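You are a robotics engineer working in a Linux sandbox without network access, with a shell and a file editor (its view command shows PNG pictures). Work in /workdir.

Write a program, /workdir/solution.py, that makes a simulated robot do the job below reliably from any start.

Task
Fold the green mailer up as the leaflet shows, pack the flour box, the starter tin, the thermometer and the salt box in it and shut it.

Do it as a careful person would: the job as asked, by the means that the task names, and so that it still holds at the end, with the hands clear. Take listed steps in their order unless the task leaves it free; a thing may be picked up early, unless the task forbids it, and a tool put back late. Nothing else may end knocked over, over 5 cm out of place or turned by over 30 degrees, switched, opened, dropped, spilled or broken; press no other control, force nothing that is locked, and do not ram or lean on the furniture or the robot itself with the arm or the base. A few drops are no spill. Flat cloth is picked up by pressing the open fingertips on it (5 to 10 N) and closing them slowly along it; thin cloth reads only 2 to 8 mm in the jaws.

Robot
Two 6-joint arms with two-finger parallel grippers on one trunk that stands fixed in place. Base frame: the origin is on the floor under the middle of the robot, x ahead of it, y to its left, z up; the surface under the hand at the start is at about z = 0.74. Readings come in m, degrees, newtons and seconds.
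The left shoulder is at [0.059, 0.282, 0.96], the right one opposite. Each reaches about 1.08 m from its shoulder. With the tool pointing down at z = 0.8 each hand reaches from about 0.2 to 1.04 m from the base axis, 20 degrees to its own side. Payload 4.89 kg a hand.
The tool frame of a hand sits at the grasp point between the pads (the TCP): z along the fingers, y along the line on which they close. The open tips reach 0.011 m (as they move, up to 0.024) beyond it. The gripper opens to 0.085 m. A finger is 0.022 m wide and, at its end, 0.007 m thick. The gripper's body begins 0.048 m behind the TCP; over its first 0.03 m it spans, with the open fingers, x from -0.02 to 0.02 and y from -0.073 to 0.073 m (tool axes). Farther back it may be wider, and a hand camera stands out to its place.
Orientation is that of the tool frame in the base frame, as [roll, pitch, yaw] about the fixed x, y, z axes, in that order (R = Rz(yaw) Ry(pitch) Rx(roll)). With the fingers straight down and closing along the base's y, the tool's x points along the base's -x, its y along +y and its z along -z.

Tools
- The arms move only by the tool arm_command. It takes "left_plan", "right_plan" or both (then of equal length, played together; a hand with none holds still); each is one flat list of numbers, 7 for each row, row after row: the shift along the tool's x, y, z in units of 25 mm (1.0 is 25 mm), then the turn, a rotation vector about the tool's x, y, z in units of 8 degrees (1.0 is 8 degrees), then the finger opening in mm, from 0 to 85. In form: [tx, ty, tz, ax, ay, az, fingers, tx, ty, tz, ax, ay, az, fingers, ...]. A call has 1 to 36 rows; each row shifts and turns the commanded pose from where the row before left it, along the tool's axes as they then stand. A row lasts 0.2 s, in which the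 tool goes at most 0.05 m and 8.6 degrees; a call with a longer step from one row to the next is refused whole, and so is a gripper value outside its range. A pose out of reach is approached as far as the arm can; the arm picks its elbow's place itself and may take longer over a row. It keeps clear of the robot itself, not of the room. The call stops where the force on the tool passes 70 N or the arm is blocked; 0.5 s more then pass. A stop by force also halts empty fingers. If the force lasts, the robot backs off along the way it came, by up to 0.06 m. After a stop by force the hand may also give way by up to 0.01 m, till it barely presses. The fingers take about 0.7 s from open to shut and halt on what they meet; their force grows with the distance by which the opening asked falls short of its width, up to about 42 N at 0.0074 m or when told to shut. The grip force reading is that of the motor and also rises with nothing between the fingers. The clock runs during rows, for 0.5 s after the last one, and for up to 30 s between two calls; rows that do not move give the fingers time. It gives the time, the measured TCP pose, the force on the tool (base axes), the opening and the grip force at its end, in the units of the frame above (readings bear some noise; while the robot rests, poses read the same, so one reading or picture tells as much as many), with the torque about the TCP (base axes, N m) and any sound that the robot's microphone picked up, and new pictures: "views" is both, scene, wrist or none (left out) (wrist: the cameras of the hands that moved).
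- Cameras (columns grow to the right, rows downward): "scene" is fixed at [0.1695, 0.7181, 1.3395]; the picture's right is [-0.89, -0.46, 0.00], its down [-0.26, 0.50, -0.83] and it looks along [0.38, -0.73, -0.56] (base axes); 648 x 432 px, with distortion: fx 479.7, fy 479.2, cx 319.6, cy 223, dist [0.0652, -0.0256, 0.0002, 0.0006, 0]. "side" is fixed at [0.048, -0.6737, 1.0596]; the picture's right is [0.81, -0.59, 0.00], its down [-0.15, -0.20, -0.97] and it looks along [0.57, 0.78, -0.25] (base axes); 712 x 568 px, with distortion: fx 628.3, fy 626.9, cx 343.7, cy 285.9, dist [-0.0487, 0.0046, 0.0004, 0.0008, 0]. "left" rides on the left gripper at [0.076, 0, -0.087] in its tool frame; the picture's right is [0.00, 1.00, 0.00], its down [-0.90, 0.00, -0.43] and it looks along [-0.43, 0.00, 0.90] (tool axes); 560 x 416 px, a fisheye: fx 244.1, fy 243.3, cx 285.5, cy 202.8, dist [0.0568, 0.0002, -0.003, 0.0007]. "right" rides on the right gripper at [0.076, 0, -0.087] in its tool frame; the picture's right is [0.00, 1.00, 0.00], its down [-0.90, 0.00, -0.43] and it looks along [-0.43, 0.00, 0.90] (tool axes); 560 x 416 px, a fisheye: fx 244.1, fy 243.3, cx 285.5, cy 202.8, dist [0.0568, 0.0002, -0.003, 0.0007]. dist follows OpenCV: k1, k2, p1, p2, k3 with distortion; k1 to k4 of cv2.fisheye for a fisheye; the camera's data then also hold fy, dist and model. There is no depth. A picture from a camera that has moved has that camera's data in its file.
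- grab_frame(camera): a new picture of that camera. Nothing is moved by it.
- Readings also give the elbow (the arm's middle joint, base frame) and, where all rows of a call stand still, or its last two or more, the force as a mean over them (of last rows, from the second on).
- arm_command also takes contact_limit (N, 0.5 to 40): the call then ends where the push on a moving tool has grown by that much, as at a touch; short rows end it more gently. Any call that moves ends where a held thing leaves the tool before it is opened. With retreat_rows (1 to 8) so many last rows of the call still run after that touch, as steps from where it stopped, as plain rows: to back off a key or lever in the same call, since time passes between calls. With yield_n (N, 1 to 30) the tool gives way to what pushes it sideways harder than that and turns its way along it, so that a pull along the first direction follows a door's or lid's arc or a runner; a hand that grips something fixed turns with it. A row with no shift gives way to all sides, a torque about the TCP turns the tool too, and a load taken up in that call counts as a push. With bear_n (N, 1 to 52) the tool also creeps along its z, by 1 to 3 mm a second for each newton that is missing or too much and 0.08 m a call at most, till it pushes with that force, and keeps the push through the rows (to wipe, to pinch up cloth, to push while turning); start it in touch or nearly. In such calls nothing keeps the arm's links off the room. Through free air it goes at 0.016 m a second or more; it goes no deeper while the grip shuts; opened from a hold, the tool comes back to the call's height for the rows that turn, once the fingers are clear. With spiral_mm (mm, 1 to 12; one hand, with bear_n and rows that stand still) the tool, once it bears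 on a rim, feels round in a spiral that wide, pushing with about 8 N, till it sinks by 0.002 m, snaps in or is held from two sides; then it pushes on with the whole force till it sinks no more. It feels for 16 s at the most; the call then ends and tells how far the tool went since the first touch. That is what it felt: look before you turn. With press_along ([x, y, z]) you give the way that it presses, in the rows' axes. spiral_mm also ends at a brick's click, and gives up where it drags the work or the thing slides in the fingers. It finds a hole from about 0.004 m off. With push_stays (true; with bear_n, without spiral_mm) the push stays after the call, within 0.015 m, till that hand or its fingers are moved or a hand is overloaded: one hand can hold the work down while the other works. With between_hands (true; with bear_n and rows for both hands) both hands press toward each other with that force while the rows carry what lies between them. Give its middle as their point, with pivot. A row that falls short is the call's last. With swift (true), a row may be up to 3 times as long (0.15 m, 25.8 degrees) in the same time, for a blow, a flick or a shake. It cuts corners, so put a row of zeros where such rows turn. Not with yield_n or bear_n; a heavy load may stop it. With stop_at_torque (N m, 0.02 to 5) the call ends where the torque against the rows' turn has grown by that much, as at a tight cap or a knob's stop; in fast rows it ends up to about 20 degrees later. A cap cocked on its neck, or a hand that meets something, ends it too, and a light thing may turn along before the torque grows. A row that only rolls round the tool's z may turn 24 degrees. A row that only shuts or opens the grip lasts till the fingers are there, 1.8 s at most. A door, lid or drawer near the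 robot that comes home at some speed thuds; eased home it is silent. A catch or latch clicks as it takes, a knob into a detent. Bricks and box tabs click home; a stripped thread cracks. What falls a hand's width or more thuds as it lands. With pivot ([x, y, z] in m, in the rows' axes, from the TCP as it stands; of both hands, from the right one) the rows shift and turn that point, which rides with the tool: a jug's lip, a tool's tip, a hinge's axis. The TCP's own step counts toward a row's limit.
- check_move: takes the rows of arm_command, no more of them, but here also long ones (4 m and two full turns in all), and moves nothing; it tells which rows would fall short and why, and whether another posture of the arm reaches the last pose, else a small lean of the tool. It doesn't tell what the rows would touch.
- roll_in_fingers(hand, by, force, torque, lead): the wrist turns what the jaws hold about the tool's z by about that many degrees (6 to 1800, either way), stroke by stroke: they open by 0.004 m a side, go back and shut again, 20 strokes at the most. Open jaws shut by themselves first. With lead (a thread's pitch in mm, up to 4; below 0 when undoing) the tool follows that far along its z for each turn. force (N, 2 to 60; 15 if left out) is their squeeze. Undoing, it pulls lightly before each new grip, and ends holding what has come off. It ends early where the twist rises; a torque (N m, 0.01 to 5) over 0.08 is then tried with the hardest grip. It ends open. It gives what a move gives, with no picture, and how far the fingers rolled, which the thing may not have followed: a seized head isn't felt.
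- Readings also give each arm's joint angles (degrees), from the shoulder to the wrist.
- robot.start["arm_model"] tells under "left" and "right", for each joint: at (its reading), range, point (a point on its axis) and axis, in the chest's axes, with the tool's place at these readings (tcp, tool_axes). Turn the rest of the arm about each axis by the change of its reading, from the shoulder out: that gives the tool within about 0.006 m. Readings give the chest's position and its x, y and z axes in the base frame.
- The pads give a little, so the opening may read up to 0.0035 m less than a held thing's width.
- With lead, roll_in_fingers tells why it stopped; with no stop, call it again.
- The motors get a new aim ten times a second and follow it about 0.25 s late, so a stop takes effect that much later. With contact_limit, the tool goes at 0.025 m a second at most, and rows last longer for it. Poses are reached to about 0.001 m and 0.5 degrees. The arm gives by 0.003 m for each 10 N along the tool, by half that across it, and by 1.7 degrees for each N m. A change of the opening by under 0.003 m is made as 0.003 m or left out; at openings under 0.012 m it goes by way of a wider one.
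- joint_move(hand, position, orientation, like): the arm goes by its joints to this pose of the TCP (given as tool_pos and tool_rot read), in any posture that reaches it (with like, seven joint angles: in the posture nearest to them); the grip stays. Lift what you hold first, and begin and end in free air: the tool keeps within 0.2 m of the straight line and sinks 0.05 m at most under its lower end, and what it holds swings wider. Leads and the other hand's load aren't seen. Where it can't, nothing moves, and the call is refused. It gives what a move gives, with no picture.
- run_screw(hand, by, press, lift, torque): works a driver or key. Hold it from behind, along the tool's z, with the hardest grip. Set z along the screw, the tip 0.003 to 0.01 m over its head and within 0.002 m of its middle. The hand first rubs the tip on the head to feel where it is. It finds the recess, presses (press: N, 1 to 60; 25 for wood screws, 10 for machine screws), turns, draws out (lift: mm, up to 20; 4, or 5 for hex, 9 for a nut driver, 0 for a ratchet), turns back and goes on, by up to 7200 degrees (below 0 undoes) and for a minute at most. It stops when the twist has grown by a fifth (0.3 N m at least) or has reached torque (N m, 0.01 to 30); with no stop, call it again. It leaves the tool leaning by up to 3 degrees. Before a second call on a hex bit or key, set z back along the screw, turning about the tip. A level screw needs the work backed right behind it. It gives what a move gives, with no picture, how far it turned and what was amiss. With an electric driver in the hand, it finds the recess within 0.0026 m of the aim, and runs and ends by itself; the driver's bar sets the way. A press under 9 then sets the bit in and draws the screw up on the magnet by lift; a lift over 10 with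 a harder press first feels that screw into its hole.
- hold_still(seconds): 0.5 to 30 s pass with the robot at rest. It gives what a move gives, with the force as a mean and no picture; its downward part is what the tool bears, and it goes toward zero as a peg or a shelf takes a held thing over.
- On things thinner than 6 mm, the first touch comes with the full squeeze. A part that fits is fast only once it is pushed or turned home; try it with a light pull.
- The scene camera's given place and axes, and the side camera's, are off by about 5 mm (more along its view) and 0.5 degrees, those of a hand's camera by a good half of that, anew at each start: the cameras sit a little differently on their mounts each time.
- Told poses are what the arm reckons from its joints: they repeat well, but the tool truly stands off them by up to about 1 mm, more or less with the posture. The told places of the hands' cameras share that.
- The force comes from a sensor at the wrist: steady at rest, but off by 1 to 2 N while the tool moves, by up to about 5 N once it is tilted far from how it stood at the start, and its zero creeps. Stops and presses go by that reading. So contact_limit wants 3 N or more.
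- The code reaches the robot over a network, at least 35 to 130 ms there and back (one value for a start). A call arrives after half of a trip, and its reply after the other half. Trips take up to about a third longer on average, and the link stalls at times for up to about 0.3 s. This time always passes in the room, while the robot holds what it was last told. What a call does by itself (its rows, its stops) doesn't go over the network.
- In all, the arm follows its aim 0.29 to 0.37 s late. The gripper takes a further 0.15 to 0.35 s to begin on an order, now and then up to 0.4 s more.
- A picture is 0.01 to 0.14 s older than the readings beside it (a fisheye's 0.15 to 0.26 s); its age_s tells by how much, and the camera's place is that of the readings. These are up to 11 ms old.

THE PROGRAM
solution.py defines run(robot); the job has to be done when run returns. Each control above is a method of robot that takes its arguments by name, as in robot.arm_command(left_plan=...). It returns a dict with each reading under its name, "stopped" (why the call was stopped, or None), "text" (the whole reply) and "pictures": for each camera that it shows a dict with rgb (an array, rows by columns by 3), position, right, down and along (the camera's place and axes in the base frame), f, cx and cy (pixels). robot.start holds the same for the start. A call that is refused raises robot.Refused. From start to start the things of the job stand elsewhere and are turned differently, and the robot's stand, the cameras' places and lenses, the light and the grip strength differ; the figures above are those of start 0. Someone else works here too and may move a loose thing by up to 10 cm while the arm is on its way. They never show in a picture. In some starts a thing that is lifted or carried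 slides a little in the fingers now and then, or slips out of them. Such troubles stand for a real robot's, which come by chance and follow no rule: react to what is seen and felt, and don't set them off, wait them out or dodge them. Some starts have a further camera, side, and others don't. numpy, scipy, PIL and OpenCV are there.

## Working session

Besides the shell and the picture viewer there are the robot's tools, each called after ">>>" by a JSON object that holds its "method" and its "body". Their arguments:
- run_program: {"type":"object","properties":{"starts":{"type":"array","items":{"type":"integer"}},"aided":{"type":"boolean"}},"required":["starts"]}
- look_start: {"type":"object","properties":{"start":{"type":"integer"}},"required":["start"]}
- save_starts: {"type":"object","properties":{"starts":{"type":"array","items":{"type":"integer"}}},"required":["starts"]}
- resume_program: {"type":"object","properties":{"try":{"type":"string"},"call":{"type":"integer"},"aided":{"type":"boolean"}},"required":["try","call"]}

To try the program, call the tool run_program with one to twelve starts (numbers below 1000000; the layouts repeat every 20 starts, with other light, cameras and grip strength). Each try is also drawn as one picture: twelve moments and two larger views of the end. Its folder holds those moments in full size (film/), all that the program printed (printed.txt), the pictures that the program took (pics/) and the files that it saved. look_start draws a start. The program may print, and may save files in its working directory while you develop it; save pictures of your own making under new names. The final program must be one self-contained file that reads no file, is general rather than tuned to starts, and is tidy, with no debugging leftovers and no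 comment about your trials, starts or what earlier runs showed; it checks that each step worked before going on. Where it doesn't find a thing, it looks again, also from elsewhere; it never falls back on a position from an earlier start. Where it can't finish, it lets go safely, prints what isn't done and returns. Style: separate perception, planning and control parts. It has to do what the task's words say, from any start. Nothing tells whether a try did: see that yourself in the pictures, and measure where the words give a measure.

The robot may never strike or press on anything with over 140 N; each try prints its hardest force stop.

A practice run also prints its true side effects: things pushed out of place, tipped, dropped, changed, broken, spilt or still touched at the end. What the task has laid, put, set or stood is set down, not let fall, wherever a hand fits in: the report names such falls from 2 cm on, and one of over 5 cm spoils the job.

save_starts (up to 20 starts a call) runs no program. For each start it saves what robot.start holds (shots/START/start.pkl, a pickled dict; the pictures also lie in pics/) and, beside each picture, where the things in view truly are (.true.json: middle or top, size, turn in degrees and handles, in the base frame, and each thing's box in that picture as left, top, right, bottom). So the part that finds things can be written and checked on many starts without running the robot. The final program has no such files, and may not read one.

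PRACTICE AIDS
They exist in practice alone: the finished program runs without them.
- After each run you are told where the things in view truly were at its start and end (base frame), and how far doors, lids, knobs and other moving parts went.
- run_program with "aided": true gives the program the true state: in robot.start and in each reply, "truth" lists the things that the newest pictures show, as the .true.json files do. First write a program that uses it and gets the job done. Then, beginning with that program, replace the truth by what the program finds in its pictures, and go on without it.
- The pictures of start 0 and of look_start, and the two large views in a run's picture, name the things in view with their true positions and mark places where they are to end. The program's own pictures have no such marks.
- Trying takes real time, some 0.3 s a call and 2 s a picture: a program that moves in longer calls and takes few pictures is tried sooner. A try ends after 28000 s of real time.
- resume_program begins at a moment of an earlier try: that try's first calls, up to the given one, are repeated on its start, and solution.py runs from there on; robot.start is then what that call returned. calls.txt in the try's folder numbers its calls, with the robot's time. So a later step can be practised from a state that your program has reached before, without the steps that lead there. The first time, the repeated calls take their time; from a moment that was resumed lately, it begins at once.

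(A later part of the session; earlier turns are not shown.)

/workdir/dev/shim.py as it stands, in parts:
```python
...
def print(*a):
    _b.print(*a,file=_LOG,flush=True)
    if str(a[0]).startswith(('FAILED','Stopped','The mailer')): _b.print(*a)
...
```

>>> {"method": "run_program", "body": {"starts": [600,601,602,603,604,605,606,607,608,609]}}

```text
start 600: the program ran to its end; ended at 810 s after 382 calls; force stops 0; side effects: none; picture: runs/082_start600/film.png
truly, at the start (base frame, m): green mailer middle [0.557, -0.039, 0.741], turned -112.0 degrees; flour box middle [0.522, 0.224, 0.748], turned 48.0 degrees; green mailer inside top [0.561, -0.041, 0.743], turned -112.0 degrees; starter tin middle [0.542, 0.391, 0.749], turned -5.0 degrees; thermometer middle [0.464, -0.306, 0.748], turned 125.0 degrees; salt box middle [0.576, -0.298, 0.748], turned -159.0 degrees; letter o block middle [0.572, -0.465, 0.753], turned -170.0 degrees; green mailer left front ear middle [0.525, 0.097, 0.741], turned to -0.0 degrees (shut 90.0, open 0.0); green mailer left inner wall middle [0.628, 0.134, 0.741], turned to 0.0 degrees (shut 90.0, open 0.0); green mailer left wall top middle [0.616, 0.104, 0.741], turned to 0.0 degrees (shut 90.0, open 0.0); letter h block middle [0.502, -0.475, 0.753], turned -87.0 degrees; green mailer right lid wing middle [0.671, -0.197, 0.741], turned to 0.0 degrees (shut 90.0, open 0.0); green mailer left outer wall middle [0.604, 0.074, 0.741], turned to -0.0 degrees (shut 90.0, open 0.0); green mailer right back ear middle [0.59, -0.175, 0.741], turned to 0.0 degrees (shut 90.0, open 0.0); letter s block middle [0.437, -0.47, 0.753], turned -82.0 degrees; green mailer front wall middle [0.481, -0.008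, 0.741], turned to 0.0 degrees (shut 90.0, open 0.0)
truly, at the end (base frame, m): green mailer middle [0.602, -0.015, 0.741], turned -87.0 degrees; flour box middle [0.601, 0.018, 0.751], turned 4.0 degrees; green mailer inside top [0.606, -0.015, 0.743], turned -87.0 degrees; starter tin middle [0.6, 0.022, 0.769], turned -5.0 degrees; thermometer middle [0.603, -0.048, 0.751], turned 93.0 degrees; salt box middle [0.602, -0.048, 0.768], turned -177.0 degrees; green mailer left wall top middle [0.598, 0.075, 0.8], turned to 89.4 degrees (shut 90.0, open 0.0); green mailer right wall top middle [0.607, -0.105, 0.799], turned to 93.2 degrees (shut 90.0, open 0.0); green mailer left outer wall middle [0.598, 0.078, 0.771], turned to 89.5 degrees (shut 90.0, open 0.0); green mailer right outer wall middle [0.607, -0.109, 0.771], turned to 89.5 degrees (shut 90.0, open 0.0); green mailer left back ear middle [0.628, 0.076, 0.769], turned to 89.5 degrees (shut 90.0, open 0.0); green mailer right back ear middle [0.637, -0.104, 0.769], turned to 89.5 degrees (shut 90.0, open 0.0); green mailer left lid wing middle [0.6, 0.064, 0.777], turned to 96.5 degrees (shut 90.0, open 0.0); green mailer right lid wing middle [0.608, -0.095, 0.777], turned to 95.3 degrees (shut 90.0, open 0.0); green mailer left inner wall middle [0.598, 0.071, 0.771], turned to 89.9 degrees (shut 90.0, open 0.0); green mailer right inner wall middle [0.607, -0.101, 0.771], turned to 86.0 degrees (shut 90.0, open 0.0)
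truly, parts that move: green mailer left front ear turns from 90 (shut) to 0 (open) degrees: -0 at the start, -69 to 148.4 on the way, 89.5 at the end; green mailer left inner wall turns from 90 (shut) to 0 (open) degrees: 0 at the start, 0 to 109.2 on the way, 89.9 at the end; green mailer left wall top turns from 90 (shut) to 0 (open) degrees: 0 at the start, -0.9 to 99.3 on the way, 89.4 at the end; green mailer right lid wing turns from 90 (shut) to 0 (open) degrees: 0 at the start, 0 to 159.1 on the way, 95.3 at the end; green mailer left outer wall turns from 90 (shut) to 0 (open) degrees: -0 at the start, -0 to 90.3 on the way, 89.5 at the end; green mailer right back ear turns from 90 (shut) to 0 (open) degrees: 0 at the start, -74.7 to 147.5 on the way, 89.5 at the end; green mailer front wall turns from 90 (shut) to 0 (open) degrees: 0 at the start, 0 to 159.7 on the way, 89.7 at the end; green mailer right inner wall turns from 90 (shut) to 0 (open) degrees: 0 at the start, 0 to 109.3 on the way, 86 at the end
The mailer is folded, packed and shut.

start 601: the program ran to its end; ended at 783 s after 380 calls; force stops 0; side effects: none; picture: runs/082_start601/film.png
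truly, at the start (base frame, m): green mailer middle [0.541, -0.031, 0.741], turned -55.0 degrees; flour box middle [0.617, 0.242, 0.748], turned 71.0 degrees; green mailer inside top [0.544, -0.029, 0.743], turned -55.0 degrees; starter tin middle [0.411, 0.227, 0.749], turned 147.0 degrees; thermometer middle [0.613, -0.281, 0.748], turned -43.0 degrees; salt box middle [0.431, -0.244, 0.748], turned 23.0 degrees; green mailer left lid wing middle [0.617, 0.148, 0.741], turned to 0.0 degrees (shut 90.0, open 0.0); green mailer left back ear middle [0.542, 0.109, 0.741], turned to 0.0 degrees (shut 90.0, open 0.0); green mailer right front ear middle [0.539, -0.171, 0.741], turned to -0.0 degrees (shut 90.0, open 0.0); green mailer right inner wall middle [0.648, -0.184, 0.741], turned to 0.0 degrees (shut 90.0, open 0.0); green mailer right wall top middle [0.629, -0.158, 0.741], turned to 0.0 degrees (shut 90.0, open 0.0); green mailer right outer wall middle [0.611, -0.132, 0.741], turned to -0.0 degrees (shut 90.0, open 0.0); letter o block middle [0.572, -0.415, 0.753], turned -170.0 degrees; green mailer lid middle [0.675, 0.063, 0.741], turned to -0.0 degrees (shut 90.0, open 0.0); green mailer left wall top middle [0.452, 0.096, 0.741], turned to 0.0 degrees (shut 90.0, open 0.0); green mailer left outer wall middle [0.47, 0.069, 0.741], turned to -0.0 degrees (shut 90.0, open 0.0)
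truly, at the end (base frame, m): green mailer middle [0.552, 0.011, 0.741], turned -84.0 degrees; flour box middle [0.546, 0.047, 0.751], turned -174.0 degrees; green mailer inside top [0.556, 0.011, 0.743], turned -84.0 degrees; starter tin middle [0.547, 0.052, 0.769], turned 145.0 degrees; thermometer middle [0.554, -0.017, 0.751], turned -83.0 degrees; salt box middle [0.553, -0.017, 0.768], turned 7.0 degrees; green mailer left wall top middle [0.542, 0.101, 0.799], turned to 92.9 degrees (shut 90.0, open 0.0); green mailer right wall top middle [0.561, -0.079, 0.8], turned to 87.9 degrees (shut 90.0, open 0.0); green mailer left outer wall middle [0.541, 0.104, 0.771], turned to 89.5 degrees (shut 90.0, open 0.0); green mailer left lid wing middle [0.544, 0.092, 0.777], turned to 91.9 degrees (shut 90.0, open 0.0); green mailer right outer wall middle [0.562, -0.082, 0.771], turned to 89.5 degrees (shut 90.0, open 0.0); green mailer left back ear middle [0.572, 0.104, 0.769], turned to 89.5 degrees (shut 90.0, open 0.0); green mailer right back ear middle [0.591, -0.075, 0.769], turned to 89.5 degrees (shut 90.0, open 0.0); green mailer right lid wing middle [0.562, -0.068, 0.777], turned to 96.5 degrees (shut 90.0, open 0.0); green mailer left inner wall middle [0.542, 0.097, 0.771], turned to 86.4 degrees (shut 90.0, open 0.0); green mailer right inner wall middle [0.561, -0.075, 0.771], turned to 91.4 degrees (shut 90.0, open 0.0)
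truly, parts that move: green mailer left lid wing turns from 90 (shut) to 0 (open) degrees: 0 at the start, 0 to 156.2 on the way, 91.9 at the end; green mailer left back ear turns from 90 (shut) to 0 (open) degrees: 0 at the start, -74.6 to 148.8 on the way, 89.5 at the end; green mailer right front ear turns from 90 (shut) to 0 (open) degrees: -0 at the start, -70.3 to 146.8 on the way, 89.5 at the end; green mailer right inner wall turns from 90 (shut) to 0 (open) degrees: 0 at the start, 0 to 109.1 on the way, 91.4 at the end; green mailer right wall top turns from 90 (shut) to 0 (open) degrees: 0 at the start, -0.8 to 99.3 on the way, 87.9 at the end; green mailer right outer wall turns from 90 (shut) to 0 (open) degrees: -0 at the start, -0 to 90.4 on the way, 89.5 at the end; green mailer lid turns from 90 (shut) to 0 (open) degrees: -0 at the start, -4.5 to 91.5 on the way, 91.5 at the end; green mailer left wall top turns from 90 (shut) to 0 (open) degrees: 0 at the start, 0 to 98.1 on the way, 92.9 at the end
The mailer is folded, packed and shut.

start 602: the program ran to its end; ended at 848 s after 387 calls; force stops 0; side effects: none; picture: runs/082_start602/film.png
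truly, at the start (base frame, m): green mailer middle [0.611, -0.045, 0.741], turned -67.0 degrees; flour box middle [0.587, 0.332, 0.748], turned 40.0 degrees; green mailer inside top [0.615, -0.044, 0.743], turned -67.0 degrees; starter tin middle [0.746, 0.195, 0.749], turned -158.0 degrees; thermometer middle [0.649, -0.324, 0.748], turned -124.0 degrees; salt box middle [0.539, -0.276, 0.748], turned 65.0 degrees; letter o block middle [0.672, -0.465, 0.753], turned -170.0 degrees; letter h block middle [0.602, -0.475, 0.753], turned -87.0 degrees; green mailer right inner wall middle [0.684, -0.217, 0.741], turned to 0.0 degrees (shut 90.0, open 0.0); letter s block middle [0.537, -0.47, 0.753], turned -82.0 degrees; green mailer right wall top middle [0.672, -0.188, 0.741], turned to 0.0 degrees (shut 90.0, open 0.0); green mailer right front ear middle [0.581, -0.182, 0.741], turned to -0.0 degrees (shut 90.0, open 0.0); green mailer right outer wall middle [0.659, -0.158, 0.741], turned to -0.0 degrees (shut 90.0, open 0.0); letter u block middle [0.532, -0.535, 0.753], turned -100.0 degrees; green mailer left inner wall middle [0.538, 0.126, 0.741], turned to 0.0 degrees (shut 90.0, open 0.0); green mailer left wall top middle [0.55, 0.097, 0.741], turned to 0.0 degrees (shut 90.0, open 0.0)
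truly, at the end (base frame, m): green mailer middle [0.598, -0.007, 0.741], turned -90.0 degrees; flour box middle [0.598, 0.026, 0.751], turned 0.0 degrees; green mailer inside top [0.602, -0.007, 0.743], turned -90.0 degrees; starter tin middle [0.599, 0.03, 0.769], turned -157.0 degrees; thermometer middle [0.599, -0.037, 0.751], turned -90.0 degrees; salt box middle [0.598, -0.038, 0.768], turned 0.0 degrees; green mailer left wall top middle [0.598, 0.083, 0.799], turned to 93.0 degrees (shut 90.0, open 0.0); green mailer right wall top middle [0.597, -0.097, 0.799], turned to 91.8 degrees (shut 90.0, open 0.0); green mailer left outer wall middle [0.598, 0.087, 0.771], turned to 89.5 degrees (shut 90.0, open 0.0); green mailer right outer wall middle [0.597, -0.1, 0.771], turned to 89.5 degrees (shut 90.0, open 0.0); green mailer left lid wing middle [0.599, 0.073, 0.777], turned to 95.5 degrees (shut 90.0, open 0.0); green mailer left back ear middle [0.628, 0.083, 0.769], turned to 89.5 degrees (shut 90.0, open 0.0); green mailer right lid wing middle [0.599, -0.086, 0.777], turned to 96.6 degrees (shut 90.0, open 0.0); green mailer right back ear middle [0.628, -0.097, 0.769], turned to 89.5 degrees (shut 90.0, open 0.0); green mailer right inner wall middle [0.597, -0.093, 0.771], turned to 87.4 degrees (shut 90.0, open 0.0); green mailer left inner wall middle [0.598, 0.08, 0.771], turned to 86.3 degrees (shut 90.0, open 0.0)
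truly, parts that move: green mailer right inner wall turns from 90 (shut) to 0 (open) degrees: 0 at the start, 0 to 109.1 on the way, 87.4 at the end; green mailer right wall top turns from 90 (shut) to 0 (open) degrees: 0 at the start, -0.9 to 98.7 on the way, 91.8 at the end; green mailer right front ear turns from 90 (shut) to 0 (open) degrees: -0 at the start, -65.7 to 149 on the way, 89.5 at the end; green mailer right outer wall turns from 90 (shut) to 0 (open) degrees: -0 at the start, -0.1 to 90 on the way, 89.5 at the end; green mailer left inner wall turns from 90 (shut) to 0 (open) degrees: 0 at the start, 0 to 109.6 on the way, 86.3 at the end; green mailer left wall top turns from 90 (shut) to 0 (open) degrees: 0 at the start, 0 to 98.4 on the way, 93 at the end; green mailer left outer wall turns from 90 (shut) to 0 (open) degrees: -0 at the start, -0 to 89.9 on the way, 89.5 at the end; green mailer left back ear turns from 90 (shut) to 0 (open) degrees: 0 at the start, -73.7 to 149.7 on the way, 89.5 at the end
The mailer is folded, packed and shut.

start 603: the program ran to its end; ended at 832 s after 406 calls; force stops 0; side effects: none; picture: runs/082_start603/film.png
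truly, at the start (base frame, m): green mailer middle [0.565, 0.069, 0.741], turned -104.0 degrees; flour box middle [0.829, 0.209, 0.748], turned -154.0 degrees; green mailer inside top [0.569, 0.068, 0.743], turned -104.0 degrees; starter tin middle [0.522, 0.322, 0.749], turned -66.0 degrees; thermometer middle [0.686, -0.211, 0.748], turned -141.0 degrees; salt box middle [0.548, -0.249, 0.748], turned -168.0 degrees; green mailer left wall top middle [0.602, 0.22, 0.741], turned to 0.0 degrees (shut 90.0, open 0.0); green mailer left inner wall middle [0.61, 0.251, 0.741], turned to 0.0 degrees (shut 90.0, open 0.0); green mailer left outer wall middle [0.595, 0.188, 0.741], turned to -0.0 degrees (shut 90.0, open 0.0); green mailer left front ear middle [0.513, 0.199, 0.741], turned to -0.0 degrees (shut 90.0, open 0.0); green mailer left back ear middle [0.672, 0.16, 0.741], turned to 0.0 degrees (shut 90.0, open 0.0); green mailer front wall middle [0.485, 0.089, 0.741], turned to 0.0 degrees (shut 90.0, open 0.0); green mailer back wall middle [0.646, 0.049, 0.741], turned to -0.0 degrees (shut 90.0, open 0.0); green mailer left lid wing middle [0.75, 0.13, 0.741], turned to 0.0 degrees (shut 90.0, open 0.0); letter o block middle [0.672, -0.415, 0.753], turned -170.0 degrees; letter h block middle [0.602, -0.425, 0.753], turned -87.0 degrees
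truly, at the end (base frame, m): green mailer middle [0.601, 0.014, 0.741], turned -92.0 degrees; flour box middle [0.603, 0.047, 0.751], turned 178.0 degrees; green mailer inside top [0.605, 0.014, 0.743], turned -92.0 degrees; starter tin middle [0.603, 0.049, 0.769], turned -65.0 degrees; thermometer middle [0.6, -0.019, 0.751], turned -92.0 degrees; salt box middle [0.598, -0.019, 0.768], turned 178.0 degrees; green mailer right wall top middle [0.598, -0.076, 0.799], turned to 93.2 degrees (shut 90.0, open 0.0); green mailer left wall top middle [0.604, 0.104, 0.799], turned to 93.4 degrees (shut 90.0, open 0.0); green mailer right outer wall middle [0.598, -0.08, 0.771], turned to 89.5 degrees (shut 90.0, open 0.0); green mailer left outer wall middle [0.605, 0.107, 0.771], turned to 89.5 degrees (shut 90.0, open 0.0); green mailer right back ear middle [0.629, -0.077, 0.769], turned to 89.5 degrees (shut 90.0, open 0.0); green mailer right lid wing middle [0.6, -0.066, 0.777], turned to 95.5 degrees (shut 90.0, open 0.0); green mailer left back ear middle [0.635, 0.103, 0.769], turned to 89.5 degrees (shut 90.0, open 0.0); green mailer left lid wing middle [0.605, 0.093, 0.777], turned to 96.2 degrees (shut 90.0, open 0.0); green mailer right inner wall middle [0.598, -0.072, 0.771], turned to 86.0 degrees (shut 90.0, open 0.0); green mailer left inner wall middle [0.604, 0.1, 0.771], turned to 85.9 degrees (shut 90.0, open 0.0)
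truly, parts that move: green mailer left wall top turns from 90 (shut) to 0 (open) degrees: 0 at the start, -0.9 to 99.3 on the way, 93.4 at the end; green mailer left inner wall turns from 90 (shut) to 0 (open) degrees: 0 at the start, 0 to 109.4 on the way, 85.9 at the end; green mailer left outer wall turns from 90 (shut) to 0 (open) degrees: -0 at the start, -0 to 90.3 on the way, 89.5 at the end; green mailer left front ear turns from 90 (shut) to 0 (open) degrees: -0 at the start, -68.1 to 147.9 on the way, 89.5 at the end; green mailer left back ear turns from 90 (shut) to 0 (open) degrees: 0 at the start, -73.7 to 153.6 on the way, 89.5 at the end; green mailer front wall turns from 90 (shut) to 0 (open) degrees: 0 at the start, 0 to 159.4 on the way, 89.7 at the end; green mailer back wall turns from 90 (shut) to 0 (open) degrees: -0 at the start, -0 to 160.9 on the way, 90.2 at the end; green mailer left lid wing turns from 90 (shut) to 0 (open) degrees: 0 at the start, 0 to 160.5 on the way, 96.2 at the end
The mailer is folded, packed and shut.

start 604: the program ran to its end; ended at 825 s after 382 calls; force stops 0; side effects: none; picture: runs/082_start604/film.png
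truly, at the start (base frame, m): green mailer middle [0.588, 0.01, 0.741], turned -72.0 degrees; flour box middle [0.642, 0.309, 0.748], turned -124.0 degrees; green mailer inside top [0.592, 0.012, 0.743], turned -72.0 degrees; starter tin middle [0.536, 0.394, 0.749], turned -150.0 degrees; thermometer middle [0.762, -0.197, 0.748], turned -154.0 degrees; salt box middle [0.623, -0.252, 0.748], turned -169.0 degrees; green mailer left inner wall middle [0.531, 0.188, 0.741], turned to 0.0 degrees (shut 90.0, open 0.0); green mailer left wall top middle [0.541, 0.158, 0.741], turned to 0.0 degrees (shut 90.0, open 0.0); green mailer left outer wall middle [0.55, 0.127, 0.741], turned to -0.0 degrees (shut 90.0, open 0.0); green mailer left front ear middle [0.476, 0.093, 0.741], turned to -0.0 degrees (shut 90.0, open 0.0); green mailer left back ear middle [0.631, 0.144, 0.741], turned to 0.0 degrees (shut 90.0, open 0.0); green mailer right front ear middle [0.545, -0.123, 0.741], turned to -0.0 degrees (shut 90.0, open 0.0); green mailer right wall top middle [0.636, -0.137, 0.741], turned to 0.0 degrees (shut 90.0, open 0.0); green mailer right outer wall middle [0.626, -0.106, 0.741], turned to -0.0 degrees (shut 90.0, open 0.0); green mailer right inner wall middle [0.646, -0.167, 0.741], turned to 0.0 degrees (shut 90.0, open 0.0); green mailer left lid wing middle [0.713, 0.159, 0.741], turned to 0.0 degrees (shut 90.0, open 0.0)
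truly, at the end (base frame, m): green mailer middle [0.591, 0.008, 0.741], turned -93.0 degrees; flour box middle [0.592, 0.042, 0.751], turned 176.0 degrees; green mailer inside top [0.595, 0.007, 0.743], turned -93.0 degrees; starter tin middle [0.592, 0.047, 0.769], turned -153.0 degrees; thermometer middle [0.592, -0.023, 0.751], turned 176.0 degrees; salt box middle [0.591, -0.023, 0.768], turned 176.0 degrees; green mailer left wall top middle [0.596, 0.098, 0.799], turned to 93.1 degrees (shut 90.0, open 0.0); green mailer right wall top middle [0.586, -0.082, 0.799], turned to 93.3 degrees (shut 90.0, open 0.0); green mailer left outer wall middle [0.597, 0.101, 0.771], turned to 89.5 degrees (shut 90.0, open 0.0); green mailer right outer wall middle [0.586, -0.086, 0.771], turned to 89.5 degrees (shut 90.0, open 0.0); green mailer left back ear middle [0.626, 0.096, 0.769], turned to 89.5 degrees (shut 90.0, open 0.0); green mailer left lid wing middle [0.597, 0.088, 0.777], turned to 95.0 degrees (shut 90.0, open 0.0); green mailer right lid wing middle [0.588, -0.072, 0.777], turned to 95.8 degrees (shut 90.0, open 0.0); green mailer right back ear middle [0.616, -0.084, 0.769], turned to 89.5 degrees (shut 90.0, open 0.0); green mailer left inner wall middle [0.596, 0.094, 0.771], turned to 86.2 degrees (shut 90.0, open 0.0); green mailer right inner wall middle [0.586, -0.079, 0.771], turned to 85.9 degrees (shut 90.0, open 0.0)
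truly, parts that move: green mailer left inner wall turns from 90 (shut) to 0 (open) degrees: 0 at the start, 0 to 110.5 on the way, 86.2 at the end; green mailer left wall top turns from 90 (shut) to 0 (open) degrees: 0 at the start, 0 to 99.1 on the way, 93.1 at the end; green mailer left outer wall turns from 90 (shut) to 0 (open) degrees: -0 at the start, -0 to 90 on the way, 89.5 at the end; green mailer left front ear turns from 90 (shut) to 0 (open) degrees: -0 at the start, -68.1 to 150.8 on the way, 89.5 at the end; green mailer left back ear turns from 90 (shut) to 0 (open) degrees: 0 at the start, -75 to 148.3 on the way, 89.5 at the end; green mailer right front ear turns from 90 (shut) to 0 (open) degrees: -0 at the start, -68.1 to 147.7 on the way, 89.5 at the end; green mailer right wall top turns from 90 (shut) to 0 (open) degrees: 0 at the start, -0.9 to 99.3 on the way, 93.3 at the end; green mailer right outer wall turns from 90 (shut) to 0 (open) degrees: -0 at the start, -0.1 to 90.3 on the way, 89.5 at the end
The mailer is folded, packed and shut.

start 605: the program ran to its end; ended at 829 s after 394 calls; force stops 0; side effects: none; picture: runs/082_start605/film.png
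truly, at the start (base frame, m): green mailer middle [0.472, -0.103, 0.741], turned -120.0 degrees; flour box middle [0.605, 0.179, 0.748], turned -83.0 degrees; green mailer inside top [0.475, -0.105, 0.743], turned -120.0 degrees; starter tin middle [0.5, 0.181, 0.749], turned -81.0 degrees; thermometer middle [0.547, -0.456, 0.748], turned 9.0 degrees; salt box middle [0.404, -0.379, 0.748], turned -89.0 degrees; letter o block middle [0.522, -0.565, 0.753], turned -170.0 degrees; letter h block middle [0.452, -0.575, 0.753], turned -87.0 degrees; green mailer left inner wall middle [0.566, 0.058, 0.741], turned to 0.0 degrees (shut 90.0, open 0.0); green mailer left wall top middle [0.55, 0.031, 0.741], turned to 0.0 degrees (shut 90.0, open 0.0); green mailer right lid wing middle [0.562, -0.275, 0.741], turned to 0.0 degrees (shut 90.0, open 0.0); letter s block middle [0.387, -0.57, 0.753], turned -82.0 degrees; green mailer left outer wall middle [0.534, 0.003, 0.741], turned to -0.0 degrees (shut 90.0, open 0.0); warmer lid middle [0.637, 0.38, 0.755], turned -90.0 degrees; green mailer left back ear middle [0.6, -0.046, 0.741], turned to 0.0 degrees (shut 90.0, open 0.0); green mailer right back ear middle [0.485, -0.242, 0.741], turned to 0.0 degrees (shut 90.0, open 0.0)
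truly, at the end (base frame, m): green mailer middle [0.599, -0.006, 0.741], turned -90.0 degrees; flour box middle [0.602, 0.029, 0.751], turned -1.0 degrees; green mailer inside top [0.603, -0.006, 0.743], turned -90.0 degrees; starter tin middle [0.599, 0.033, 0.769], turned -82.0 degrees; thermometer middle [0.602, -0.037, 0.751], turned -1.0 degrees; salt box middle [0.599, -0.037, 0.768], turned -1.0 degrees; green mailer right wall top middle [0.598, -0.096, 0.799], turned to 92.7 degrees (shut 90.0, open 0.0); green mailer left wall top middle [0.6, 0.084, 0.799], turned to 94.3 degrees (shut 90.0, open 0.0); green mailer right outer wall middle [0.598, -0.099, 0.771], turned to 89.5 degrees (shut 90.0, open 0.0); green mailer right back ear middle [0.628, -0.096, 0.769], turned to 89.5 degrees (shut 90.0, open 0.0); green mailer right lid wing middle [0.599, -0.086, 0.776], turned to 96.4 degrees (shut 90.0, open 0.0); green mailer left outer wall middle [0.6, 0.088, 0.771], turned to 89.5 degrees (shut 90.0, open 0.0); green mailer right inner wall middle [0.598, -0.092, 0.771], turned to 86.6 degrees (shut 90.0, open 0.0); green mailer left back ear middle [0.63, 0.084, 0.769], turned to 89.5 degrees (shut 90.0, open 0.0); green mailer left lid wing middle [0.601, 0.074, 0.776], turned to 95.8 degrees (shut 90.0, open 0.0); green mailer left inner wall middle [0.6, 0.08, 0.771], turned to 85.0 degrees (shut 90.0, open 0.0)
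truly, parts that move: green mailer left inner wall turns from 90 (shut) to 0 (open) degrees: 0 at the start, 0 to 109.5 on the way, 85 at the end; green mailer left wall top turns from 90 (shut) to 0 (open) degrees: 0 at the start, -0.8 to 98.3 on the way, 94.3 at the end; green mailer right lid wing turns from 90 (shut) to 0 (open) degrees: 0 at the start, 0 to 161.1 on the way, 96.4 at the end; green mailer left outer wall turns from 90 (shut) to 0 (open) degrees: -0 at the start, -0.1 to 89.9 on the way, 89.5 at the end; green mailer left back ear turns from 90 (shut) to 0 (open) degrees: 0 at the start, -75.4 to 150.2 on the way, 89.5 at the end; green mailer right back ear turns from 90 (shut) to 0 (open) degrees: 0 at the start, -75.4 to 152.5 on the way, 89.5 at the end; green mailer right inner wall turns from 90 (shut) to 0 (open) degrees: 0 at the start, 0 to 110.9 on the way, 86.6 at the end; green mailer right wall top turns from 90 (shut) to 0 (open) degrees: 0 at the start, 0 to 99.1 on the way, 92.7 at the end
The mailer is folded, packed and shut.

start 606: the program ran to its end; ended at 948 s after 457 calls; force stops 0; side effects: none; picture: runs/082_start606/film.png
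truly, at the start (base frame, m): green mailer middle [0.443, 0.016, 0.741], turned -86.0 degrees; flour box middle [0.625, 0.364, 0.748], turned -142.0 degrees; green mailer inside top [0.447, 0.016, 0.743], turned -86.0 degrees; starter tin middle [0.515, 0.294, 0.749], turned 5.0 degrees; thermometer middle [0.668, -0.25, 0.748], turned -13.0 degrees; salt box middle [0.661, -0.152, 0.748], turned -171.0 degrees; letter o block middle [0.572, -0.415, 0.753], turned -170.0 degrees; green mailer left inner wall middle [0.43, 0.202, 0.741], turned to 0.0 degrees (shut 90.0, open 0.0); green mailer left back ear middle [0.516, 0.135, 0.741], turned to 0.0 degrees (shut 90.0, open 0.0); green mailer left wall top middle [0.432, 0.17, 0.741], turned to 0.0 degrees (shut 90.0, open 0.0); green mailer right inner wall middle [0.457, -0.171, 0.741], turned to 0.0 degrees (shut 90.0, open 0.0); green mailer right lid wing middle [0.616, -0.075, 0.741], turned to 0.0 degrees (shut 90.0, open 0.0); green mailer right back ear middle [0.533, -0.092, 0.741], turned to 0.0 degrees (shut 90.0, open 0.0); green mailer left lid wing middle [0.6, 0.131, 0.741], turned to 0.0 degrees (shut 90.0, open 0.0); letter h block middle [0.502, -0.425, 0.753], turned -87.0 degrees; green mailer right wall top middle [0.455, -0.139, 0.741], turned to 0.0 degrees (shut 90.0, open 0.0)
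truly, at the end (base frame, m): green mailer middle [0.601, -0.004, 0.741], turned -89.0 degrees; flour box middle [0.603, 0.029, 0.751], turned -179.0 degrees; green mailer inside top [0.605, -0.004, 0.743], turned -89.0 degrees; starter tin middle [0.602, 0.032, 0.769], turned 2.0 degrees; thermometer middle [0.603, -0.036, 0.751], turned 1.0 degrees; salt box middle [0.602, -0.037, 0.768], turned -180.0 degrees; green mailer left wall top middle [0.601, 0.086, 0.799], turned to 92.4 degrees (shut 90.0, open 0.0); green mailer right wall top middle [0.602, -0.094, 0.799], turned to 93.8 degrees (shut 90.0, open 0.0); green mailer left outer wall middle [0.6, 0.089, 0.771], turned to 89.5 degrees (shut 90.0, open 0.0); green mailer right outer wall middle [0.602, -0.098, 0.771], turned to 89.5 degrees (shut 90.0, open 0.0); green mailer left back ear middle [0.631, 0.086, 0.769], turned to 89.5 degrees (shut 90.0, open 0.0); green mailer left lid wing middle [0.602, 0.076, 0.777], turned to 96.2 degrees (shut 90.0, open 0.0); green mailer right back ear middle [0.632, -0.094, 0.769], turned to 89.5 degrees (shut 90.0, open 0.0); green mailer right lid wing middle [0.603, -0.084, 0.777], turned to 96.5 degrees (shut 90.0, open 0.0); green mailer left inner wall middle [0.601, 0.082, 0.771], turned to 86.9 degrees (shut 90.0, open 0.0); green mailer right inner wall middle [0.602, -0.091, 0.771], turned to 85.5 degrees (shut 90.0, open 0.0)
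truly, parts that move: green mailer left inner wall turns from 90 (shut) to 0 (open) degrees: 0 at the start, 0 to 108.5 on the way, 86.9 at the end; green mailer left back ear turns from 90 (shut) to 0 (open) degrees: 0 at the start, -75.7 to 149.4 on the way, 89.5 at the end; green mailer left wall top turns from 90 (shut) to 0 (open) degrees: 0 at the start, 0 to 98.5 on the way, 92.4 at the end; green mailer right inner wall turns from 90 (shut) to 0 (open) degrees: 0 at the start, 0 to 108.9 on the way, 85.5 at the end; green mailer right lid wing turns from 90 (shut) to 0 (open) degrees: 0 at the start, 0 to 161.1 on the way, 96.5 at the end; green mailer right back ear turns from 90 (shut) to 0 (open) degrees: 0 at the start, -75.7 to 151.7 on the way, 89.5 at the end; green mailer left lid wing turns from 90 (shut) to 0 (open) degrees: 0 at the start, 0 to 160.5 on the way, 96.2 at the end; green mailer right wall top turns from 90 (shut) to 0 (open) degrees: 0 at the start, -0.8 to 98.5 on the way, 93.8 at the end
The mailer is folded, packed and shut.

start 607: the program ran to its end; ended at 780 s after 383 calls; force stops 0; side effects: none; picture: runs/082_start607/film.png
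truly, at the start (base frame, m): green mailer middle [0.63, -0.059, 0.741], turned -57.0 degrees; flour box middle [0.751, 0.212, 0.748], turned 155.0 degrees; green mailer inside top [0.634, -0.057, 0.743], turned -57.0 degrees; starter tin middle [0.578, 0.237, 0.749], turned -50.0 degrees; thermometer middle [0.679, -0.295, 0.748], turned 82.0 degrees; salt box middle [0.709, -0.402, 0.748], turned -162.0 degrees; green mailer left inner wall middle [0.53, 0.098, 0.741], turned to 0.0 degrees (shut 90.0, open 0.0); green mailer left wall top middle [0.547, 0.071, 0.741], turned to 0.0 degrees (shut 90.0, open 0.0); green mailer left outer wall middle [0.564, 0.044, 0.741], turned to -0.0 degrees (shut 90.0, open 0.0); green mailer left back ear middle [0.638, 0.081, 0.741], turned to 0.0 degrees (shut 90.0, open 0.0); letter o block middle [0.672, -0.465, 0.753], turned -170.0 degrees; green mailer left front ear middle [0.5, -0.007, 0.741], turned to -0.0 degrees (shut 90.0, open 0.0); letter h block middle [0.602, -0.475, 0.753], turned -87.0 degrees; green mailer left lid wing middle [0.714, 0.117, 0.741], turned to 0.0 degrees (shut 90.0, open 0.0); green mailer right inner wall middle [0.731, -0.216, 0.741], turned to 0.0 degrees (shut 90.0, open 0.0); green mailer right wall top middle [0.714, -0.189, 0.741], turned to 0.0 degrees (shut 90.0, open 0.0)
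truly, at the end (base frame, m): green mailer middle [0.6, -0.016, 0.741], turned -90.0 degrees; flour box middle [0.598, 0.018, 0.751], turned 180.0 degrees; green mailer inside top [0.604, -0.016, 0.743], turned -90.0 degrees; starter tin middle [0.6, 0.023, 0.769], turned -47.0 degrees; thermometer middle [0.602, -0.046, 0.751], turned 90.0 degrees; salt box middle [0.599, -0.045, 0.768], turned -180.0 degrees; green mailer right wall top middle [0.6, -0.106, 0.799], turned to 93.4 degrees (shut 90.0, open 0.0); green mailer left wall top middle [0.6, 0.074, 0.799], turned to 90.6 degrees (shut 90.0, open 0.0); green mailer right outer wall middle [0.6, -0.109, 0.771], turned to 89.5 degrees (shut 90.0, open 0.0); green mailer right back ear middle [0.63, -0.106, 0.769], turned to 89.5 degrees (shut 90.0, open 0.0); green mailer left outer wall middle [0.6, 0.078, 0.771], turned to 89.5 degrees (shut 90.0, open 0.0); green mailer right lid wing middle [0.601, -0.095, 0.777], turned to 96.9 degrees (shut 90.0, open 0.0); green mailer left back ear middle [0.63, 0.074, 0.769], turned to 89.5 degrees (shut 90.0, open 0.0); green mailer left lid wing middle [0.601, 0.064, 0.777], turned to 95.7 degrees (shut 90.0, open 0.0); green mailer right inner wall middle [0.6, -0.102, 0.771], turned to 85.9 degrees (shut 90.0, open 0.0); green mailer left inner wall middle [0.6, 0.071, 0.771], turned to 88.7 degrees (shut 90.0, open 0.0)
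truly, parts that move: green mailer left inner wall turns from 90 (shut) to 0 (open) degrees: 0 at the start, 0 to 109.5 on the way, 88.7 at the end; green mailer left wall top turns from 90 (shut) to 0 (open) degrees: 0 at the start, 0 to 98.9 on the way, 90.6 at the end; green mailer left outer wall turns from 90 (shut) to 0 (open) degrees: -0 at the start, -0 to 89.9 on the way, 89.5 at the end; green mailer left back ear turns from 90 (shut) to 0 (open) degrees: 0 at the start, -74.4 to 149.8 on the way, 89.5 at the end; green mailer left front ear turns from 90 (shut) to 0 (open) degrees: -0 at the start, -68.3 to 148.4 on the way, 89.5 at the end; green mailer left lid wing turns from 90 (shut) to 0 (open) degrees: 0 at the start, 0 to 159.7 on the way, 95.7 at the end; green mailer right inner wall turns from 90 (shut) to 0 (open) degrees: 0 at the start, 0 to 110 on the way, 85.9 at the end; green mailer right wall top turns from 90 (shut) to 0 (open) degrees: 0 at the start, -0.9 to 98.4 on the way, 93.4 at the end
The mailer is folded, packed and shut.

start 608: the program ran to its end; ended at 790 s after 379 calls; force stops 0; side effects: none; picture: runs/082_start608/film.png
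truly, at the start (base frame, m): green mailer middle [0.596, 0.07, 0.741], turned -94.0 degrees; flour box middle [0.644, 0.379, 0.748], turned 33.0 degrees; green mailer inside top [0.6, 0.069, 0.743], turned -94.0 degrees; starter tin middle [0.761, 0.351, 0.749], turned -107.0 degrees; thermometer middle [0.61, -0.239, 0.748], turned -54.0 degrees; salt box middle [0.779, -0.243, 0.748], turned -149.0 degrees; green mailer right inner wall middle [0.583, -0.116, 0.741], turned to 0.0 degrees (shut 90.0, open 0.0); green mailer right wall top middle [0.585, -0.085, 0.741], turned to 0.0 degrees (shut 90.0, open 0.0); green mailer right outer wall middle [0.588, -0.053, 0.741], turned to -0.0 degrees (shut 90.0, open 0.0); green mailer right front ear middle [0.507, -0.038, 0.741], turned to -0.0 degrees (shut 90.0, open 0.0); green mailer right back ear middle [0.67, -0.049, 0.741], turned to 0.0 degrees (shut 90.0, open 0.0); green mailer left inner wall middle [0.609, 0.256, 0.741], turned to 0.0 degrees (shut 90.0, open 0.0); green mailer left wall top middle [0.607, 0.224, 0.741], turned to 0.0 degrees (shut 90.0, open 0.0); green mailer left outer wall middle [0.605, 0.192, 0.741], turned to -0.0 degrees (shut 90.0, open 0.0); green mailer left back ear middle [0.685, 0.177, 0.741], turned to 0.0 degrees (shut 90.0, open 0.0); green mailer front wall middle [0.514, 0.075, 0.741], turned to 0.0 degrees (shut 90.0, open 0.0)
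truly, at the end (base frame, m): green mailer middle [0.597, 0.072, 0.741], turned -93.0 degrees; flour box middle [0.6, 0.105, 0.751], turned -3.0 degrees; green mailer inside top [0.601, 0.072, 0.743], turned -93.0 degrees; starter tin middle [0.6, 0.109, 0.769], turned -105.0 degrees; thermometer middle [0.597, 0.04, 0.751], turned -94.0 degrees; salt box middle [0.596, 0.04, 0.768], turned 176.0 degrees; green mailer right wall top middle [0.592, -0.018, 0.799], turned to 93.0 degrees (shut 90.0, open 0.0); green mailer left wall top middle [0.602, 0.162, 0.799], turned to 93.6 degrees (shut 90.0, open 0.0); green mailer right outer wall middle [0.591, -0.022, 0.771], turned to 89.5 degrees (shut 90.0, open 0.0); green mailer left outer wall middle [0.602, 0.165, 0.771], turned to 89.5 degrees (shut 90.0, open 0.0); green mailer right lid wing middle [0.594, -0.008, 0.777], turned to 94.9 degrees (shut 90.0, open 0.0); green mailer right back ear middle [0.622, -0.02, 0.769], turned to 89.5 degrees (shut 90.0, open 0.0); green mailer left back ear middle [0.632, 0.16, 0.769], turned to 89.5 degrees (shut 90.0, open 0.0); green mailer left lid wing middle [0.603, 0.151, 0.777], turned to 95.8 degrees (shut 90.0, open 0.0); green mailer right inner wall middle [0.592, -0.015, 0.771], turned to 86.3 degrees (shut 90.0, open 0.0); green mailer left inner wall middle [0.602, 0.158, 0.771], turned to 85.7 degrees (shut 90.0, open 0.0)
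truly, parts that move: green mailer right inner wall turns from 90 (shut) to 0 (open) degrees: 0 at the start, 0 to 110.5 on the way, 86.3 at the end; green mailer right wall top turns from 90 (shut) to 0 (open) degrees: 0 at the start, 0 to 98.5 on the way, 93 at the end; green mailer right outer wall turns from 90 (shut) to 0 (open) degrees: -0 at the start, -0 to 90 on the way, 89.5 at the end; green mailer right front ear turns from 90 (shut) to 0 (open) degrees: -0 at the start, -67.9 to 147.5 on the way, 89.5 at the end; green mailer right back ear turns from 90 (shut) to 0 (open) degrees: 0 at the start, -74.1 to 150.9 on the way, 89.5 at the end; green mailer left inner wall turns from 90 (shut) to 0 (open) degrees: 0 at the start, 0 to 109.3 on the way, 85.7 at the end; green mailer left wall top turns from 90 (shut) to 0 (open) degrees: 0 at the start, -0.8 to 98.6 on the way, 93.6 at the end; green mailer left outer wall turns from 90 (shut) to 0 (open) degrees: -0 at the start, -0 to 90 on the way, 89.5 at the end
The mailer is folded, packed and shut.

start 609: the program ran to its end; ended at 846 s after 413 calls; force stops 0; side effects: none; picture: runs/082_start609/film.png
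truly, at the start (base frame, m): green mailer middle [0.635, 0.044, 0.741], turned -107.0 degrees; flour box middle [0.861, 0.242, 0.748], turned -133.0 degrees; green mailer inside top [0.639, 0.043, 0.743], turned -107.0 degrees; starter tin middle [0.601, 0.293, 0.749], turned -132.0 degrees; thermometer middle [0.574, -0.353, 0.748], turned -30.0 degrees; salt box middle [0.753, -0.315, 0.748], turned -24.0 degrees; letter o block middle [0.722, -0.465, 0.753], turned -170.0 degrees; letter h block middle [0.652, -0.475, 0.753], turned -87.0 degrees; letter s block middle [0.587, -0.47, 0.753], turned -82.0 degrees; green mailer left front ear middle [0.59, 0.177, 0.741], turned to -0.0 degrees (shut 90.0, open 0.0); green mailer front wall middle [0.556, 0.068, 0.741], turned to 0.0 degrees (shut 90.0, open 0.0); letter u block middle [0.582, -0.535, 0.753], turned -100.0 degrees; green mailer left outer wall middle [0.671, 0.161, 0.741], turned to -0.0 degrees (shut 90.0, open 0.0); green mailer left wall top middle [0.681, 0.192, 0.741], turned to 0.0 degrees (shut 90.0, open 0.0); green mailer left inner wall middle [0.69, 0.222, 0.741], turned to 0.0 degrees (shut 90.0, open 0.0); letter r block middle [0.637, -0.59, 0.753], turned 84.0 degrees
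truly, at the end (base frame, m): green mailer middle [0.598, -0.016, 0.741], turned -91.0 degrees; flour box middle [0.599, 0.019, 0.751], turned 179.0 degrees; green mailer inside top [0.602, -0.016, 0.743], turned -91.0 degrees; starter tin middle [0.597, 0.023, 0.769], turned -134.0 degrees; thermometer middle [0.6, -0.047, 0.751], turned -1.0 degrees; salt box middle [0.598, -0.046, 0.768], turned -2.0 degrees; green mailer right wall top middle [0.597, -0.106, 0.799], turned to 92.8 degrees (shut 90.0, open 0.0); green mailer left wall top middle [0.6, 0.075, 0.799], turned to 93.6 degrees (shut 90.0, open 0.0); green mailer right outer wall middle [0.597, -0.109, 0.771], turned to 89.5 degrees (shut 90.0, open 0.0); green mailer right back ear middle [0.626, -0.106, 0.769], turned to 89.5 degrees (shut 90.0, open 0.0); green mailer right lid wing middle [0.598, -0.096, 0.776], turned to 95.7 degrees (shut 90.0, open 0.0); green mailer left outer wall middle [0.6, 0.078, 0.771], turned to 89.5 degrees (shut 90.0, open 0.0); green mailer right inner wall middle [0.597, -0.102, 0.771], turned to 86.5 degrees (shut 90.0, open 0.0); green mailer left back ear middle [0.63, 0.074, 0.769], turned to 89.5 degrees (shut 90.0, open 0.0); green mailer left lid wing middle [0.601, 0.064, 0.776], turned to 95.6 degrees (shut 90.0, open 0.0); green mailer left inner wall middle [0.6, 0.071, 0.771], turned to 85.7 degrees (shut 90.0, open 0.0)
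truly, parts that move: green mailer left front ear turns from 90 (shut) to 0 (open) degrees: -0 at the start, -66.9 to 145.7 on the way, 89.5 at the end; green mailer front wall turns from 90 (shut) to 0 (open) degrees: 0 at the start, 0 to 159.1 on the way, 89.6 at the end; green mailer left outer wall turns from 90 (shut) to 0 (open) degrees: -0 at the start, -0 to 89.9 on the way, 89.5 at the end; green mailer left wall top turns from 90 (shut) to 0 (open) degrees: 0 at the start, -0.8 to 98.3 on the way, 93.6 at the end; green mailer left inner wall turns from 90 (shut) to 0 (open) degrees: 0 at the start, 0 to 109.3 on the way, 85.7 at the end; green mailer right inner wall turns from 90 (shut) to 0 (open) degrees: 0 at the start, 0 to 109 on the way, 86.5 at the end; green mailer right wall top turns from 90 (shut) to 0 (open) degrees: 0 at the start, 0 to 99.2 on the way, 92.8 at the end; green mailer right outer wall turns from 90 (shut) to 0 (open) degrees: -0 at the start, -0 to 90.3 on the way, 89.5 at the end
The mailer is folded, packed and shut.
```

```bash
cd /workdir; ls runs/082_start606/film; python3 -c "
from PIL import Image
print(Image.open('runs/082_start606/film.png').size)
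import glob
for f in sorted(glob.glob('runs/082_start606/film/*')): print(f,Image.open(f).size)"; head -30 runs/082_start606/calls.txt | cut -c1-220
```

```text
00_0s.png
01_37s.png
02_63s.png
03_99s.png
04_153s.png
05_228s.png
06_288s.png
07_406s.png
08_564s.png
09_734s.png
10_840s.png
11_948s.png
(1280, 1000)
runs/082_start606/film/00_0s.png (640, 400)
runs/082_start606/film/01_37s.png (640, 400)
runs/082_start606/film/02_63s.png (640, 400)
runs/082_start606/film/03_99s.png (640, 400)
runs/082_start606/film/04_153s.png (640, 400)
runs/082_start606/film/05_228s.png (640, 400)
runs/082_start606/film/06_288s.png (640, 400)
runs/082_start606/film/07_406s.png (640, 400)
runs/082_start606/film/08_564s.png (640, 400)
runs/082_start606/film/09_734s.png (640, 400)
runs/082_start606/film/10_840s.png (640, 400)
runs/082_start606/film/11_948s.png (640, 400)
1 3.0 s arm_command
2 4.1 s hold_still
3 4.2 s grab_frame
4 4.4 s grab_frame
5 7.8 s arm_command
6 8.9 s hold_still
7 11.0 s arm_command
8 12.1 s hold_still
9 13.5 s arm_command
10 16.3 s arm_command
11 17.5 s hold_still
12 17.6 s grab_frame
13 17.8 s grab_frame
14 21.2 s arm_command
15 22.3 s hold_still
16 22.4 s grab_frame
17 26.3 s arm_command
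18 27.5 s hold_still
19 30.6 s arm_command
20 31.8 s hold_still
21 31.9 s grab_frame
22 35.7 s arm_command
23 36.9 s hold_still
24 38.7 s arm_command
25 39.9 s hold_still
26 40.0 s grab_frame
27 40.1 s grab_frame
28 43.3 s arm_command
29 45.0 s arm_command
30 47.0 s arm_command
```

View /workdir/runs/082_start606/film.png

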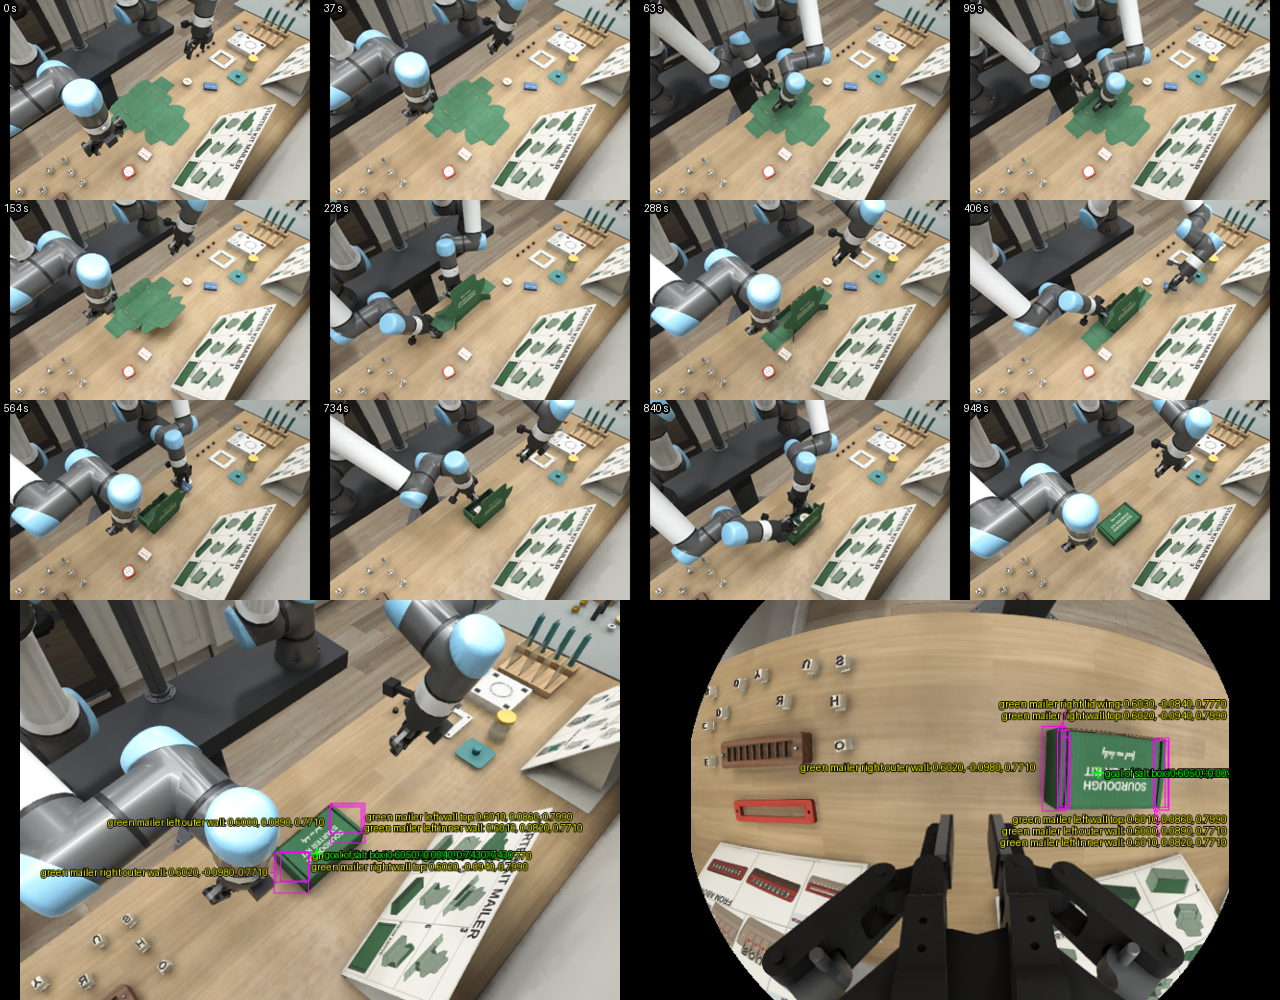

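```bash
cd /workdir && cat > dev/ends.py <<'E'
import sys,glob
from PIL import Image,ImageDraw
ds=sorted(glob.glob(f'runs/{sys.argv[1]}*'))
W=Image.new('RGB',(4*400,((len(ds)+3)//4)*330))
for i,d in enumerate(ds):
    import numpy as np
    a=Image.open(sorted(glob.glob(d+'/film/*'))[-1]).convert('RGB'); b=Image.open(sorted(glob.glob(d+'/pics/*_left.png'))[-1]).convert('RGB')
    def crop(im,h):
        p=np.asarray(im).astype(float); m=(p[...,1]>1.25*p[...,0])&(p[...,1]>1.15*p[...,2])&(p[...,1]>25)
        import cv2
        n,l,s,c=cv2.connectedComponentsWithStats(cv2.morphologyEx(np.uint8(m),cv2.MORPH_CLOSE,np.ones((5,5),np.uint8)))
        x,y=c[1+np.argmax(s[1:,4])]; return im.crop((int(x-h),int(y-h*0.8),int(x+h),int(y+h*0.8)))
    W.paste(crop(b,120).resize((400,320),Image.LANCZOS),(i%4*400,i//4*330))
    W.paste(crop(a,55).resize((150,120),Image.LANCZOS),(i%4*400+250,i//4*330+200))
    ImageDraw.Draw(W).text((i%4*400+4,i//4*330+4),d[-3:],fill='red')
W.save('tmp/v.png')
E
python3 dev/ends.py 082
python3 - <<'E'
import glob,re
# seconds between successive two-camera looks
for d in sorted(glob.glob('/workdir/runs/082*')):
    L=[l.split() for l in open(d+'/calls.txt')]
    t=[float(L[i][1]) for i in range(1,len(L)) if L[i][3]==L[i-1][3]=='grab_frame']
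    print(d[-3:],len(t),[round(b-a) for a,b in zip([0]+t,t)])
E
```

```text
600 23 [4, 13, 22, 35, 43, 53, 50, 3, 27, 47, 47, 32, 60, 70, 30, 29, 29, 28, 48, 48, 35, 34, 24]
601 23 [4, 12, 21, 32, 42, 50, 49, 3, 27, 46, 46, 29, 60, 59, 35, 26, 29, 27, 48, 48, 34, 34, 24]
602 23 [4, 14, 23, 37, 44, 54, 50, 3, 28, 48, 48, 30, 62, 75, 32, 35, 31, 31, 49, 49, 40, 36, 25]
603 24 [4, 13, 22, 34, 44, 52, 49, 3, 27, 47, 47, 30, 69, 62, 30, 28, 22, 33, 28, 48, 48, 35, 34, 24]
604 23 [4, 14, 22, 34, 43, 53, 51, 3, 28, 48, 48, 31, 62, 62, 32, 30, 34, 29, 49, 49, 37, 34, 25]
605 24 [4, 13, 22, 35, 42, 52, 49, 3, 27, 47, 47, 31, 61, 60, 32, 28, 30, 31, 26, 49, 48, 35, 32, 24]
606 27 [4, 13, 22, 33, 35, 45, 53, 50, 3, 29, 48, 48, 30, 61, 72, 31, 29, 34, 33, 23, 28, 27, 49, 49, 37, 34, 25]
607 23 [4, 13, 21, 31, 41, 53, 47, 3, 26, 46, 46, 29, 58, 58, 31, 26, 30, 28, 48, 47, 36, 34, 24]
608 23 [4, 13, 22, 35, 42, 51, 49, 3, 4, 47, 47, 29, 71, 60, 29, 31, 30, 31, 48, 49, 36, 34, 24]
609 24 [4, 13, 22, 34, 42, 54, 50, 3, 28, 47, 47, 30, 60, 70, 22, 34, 28, 30, 38, 49, 48, 37, 33, 24]
```

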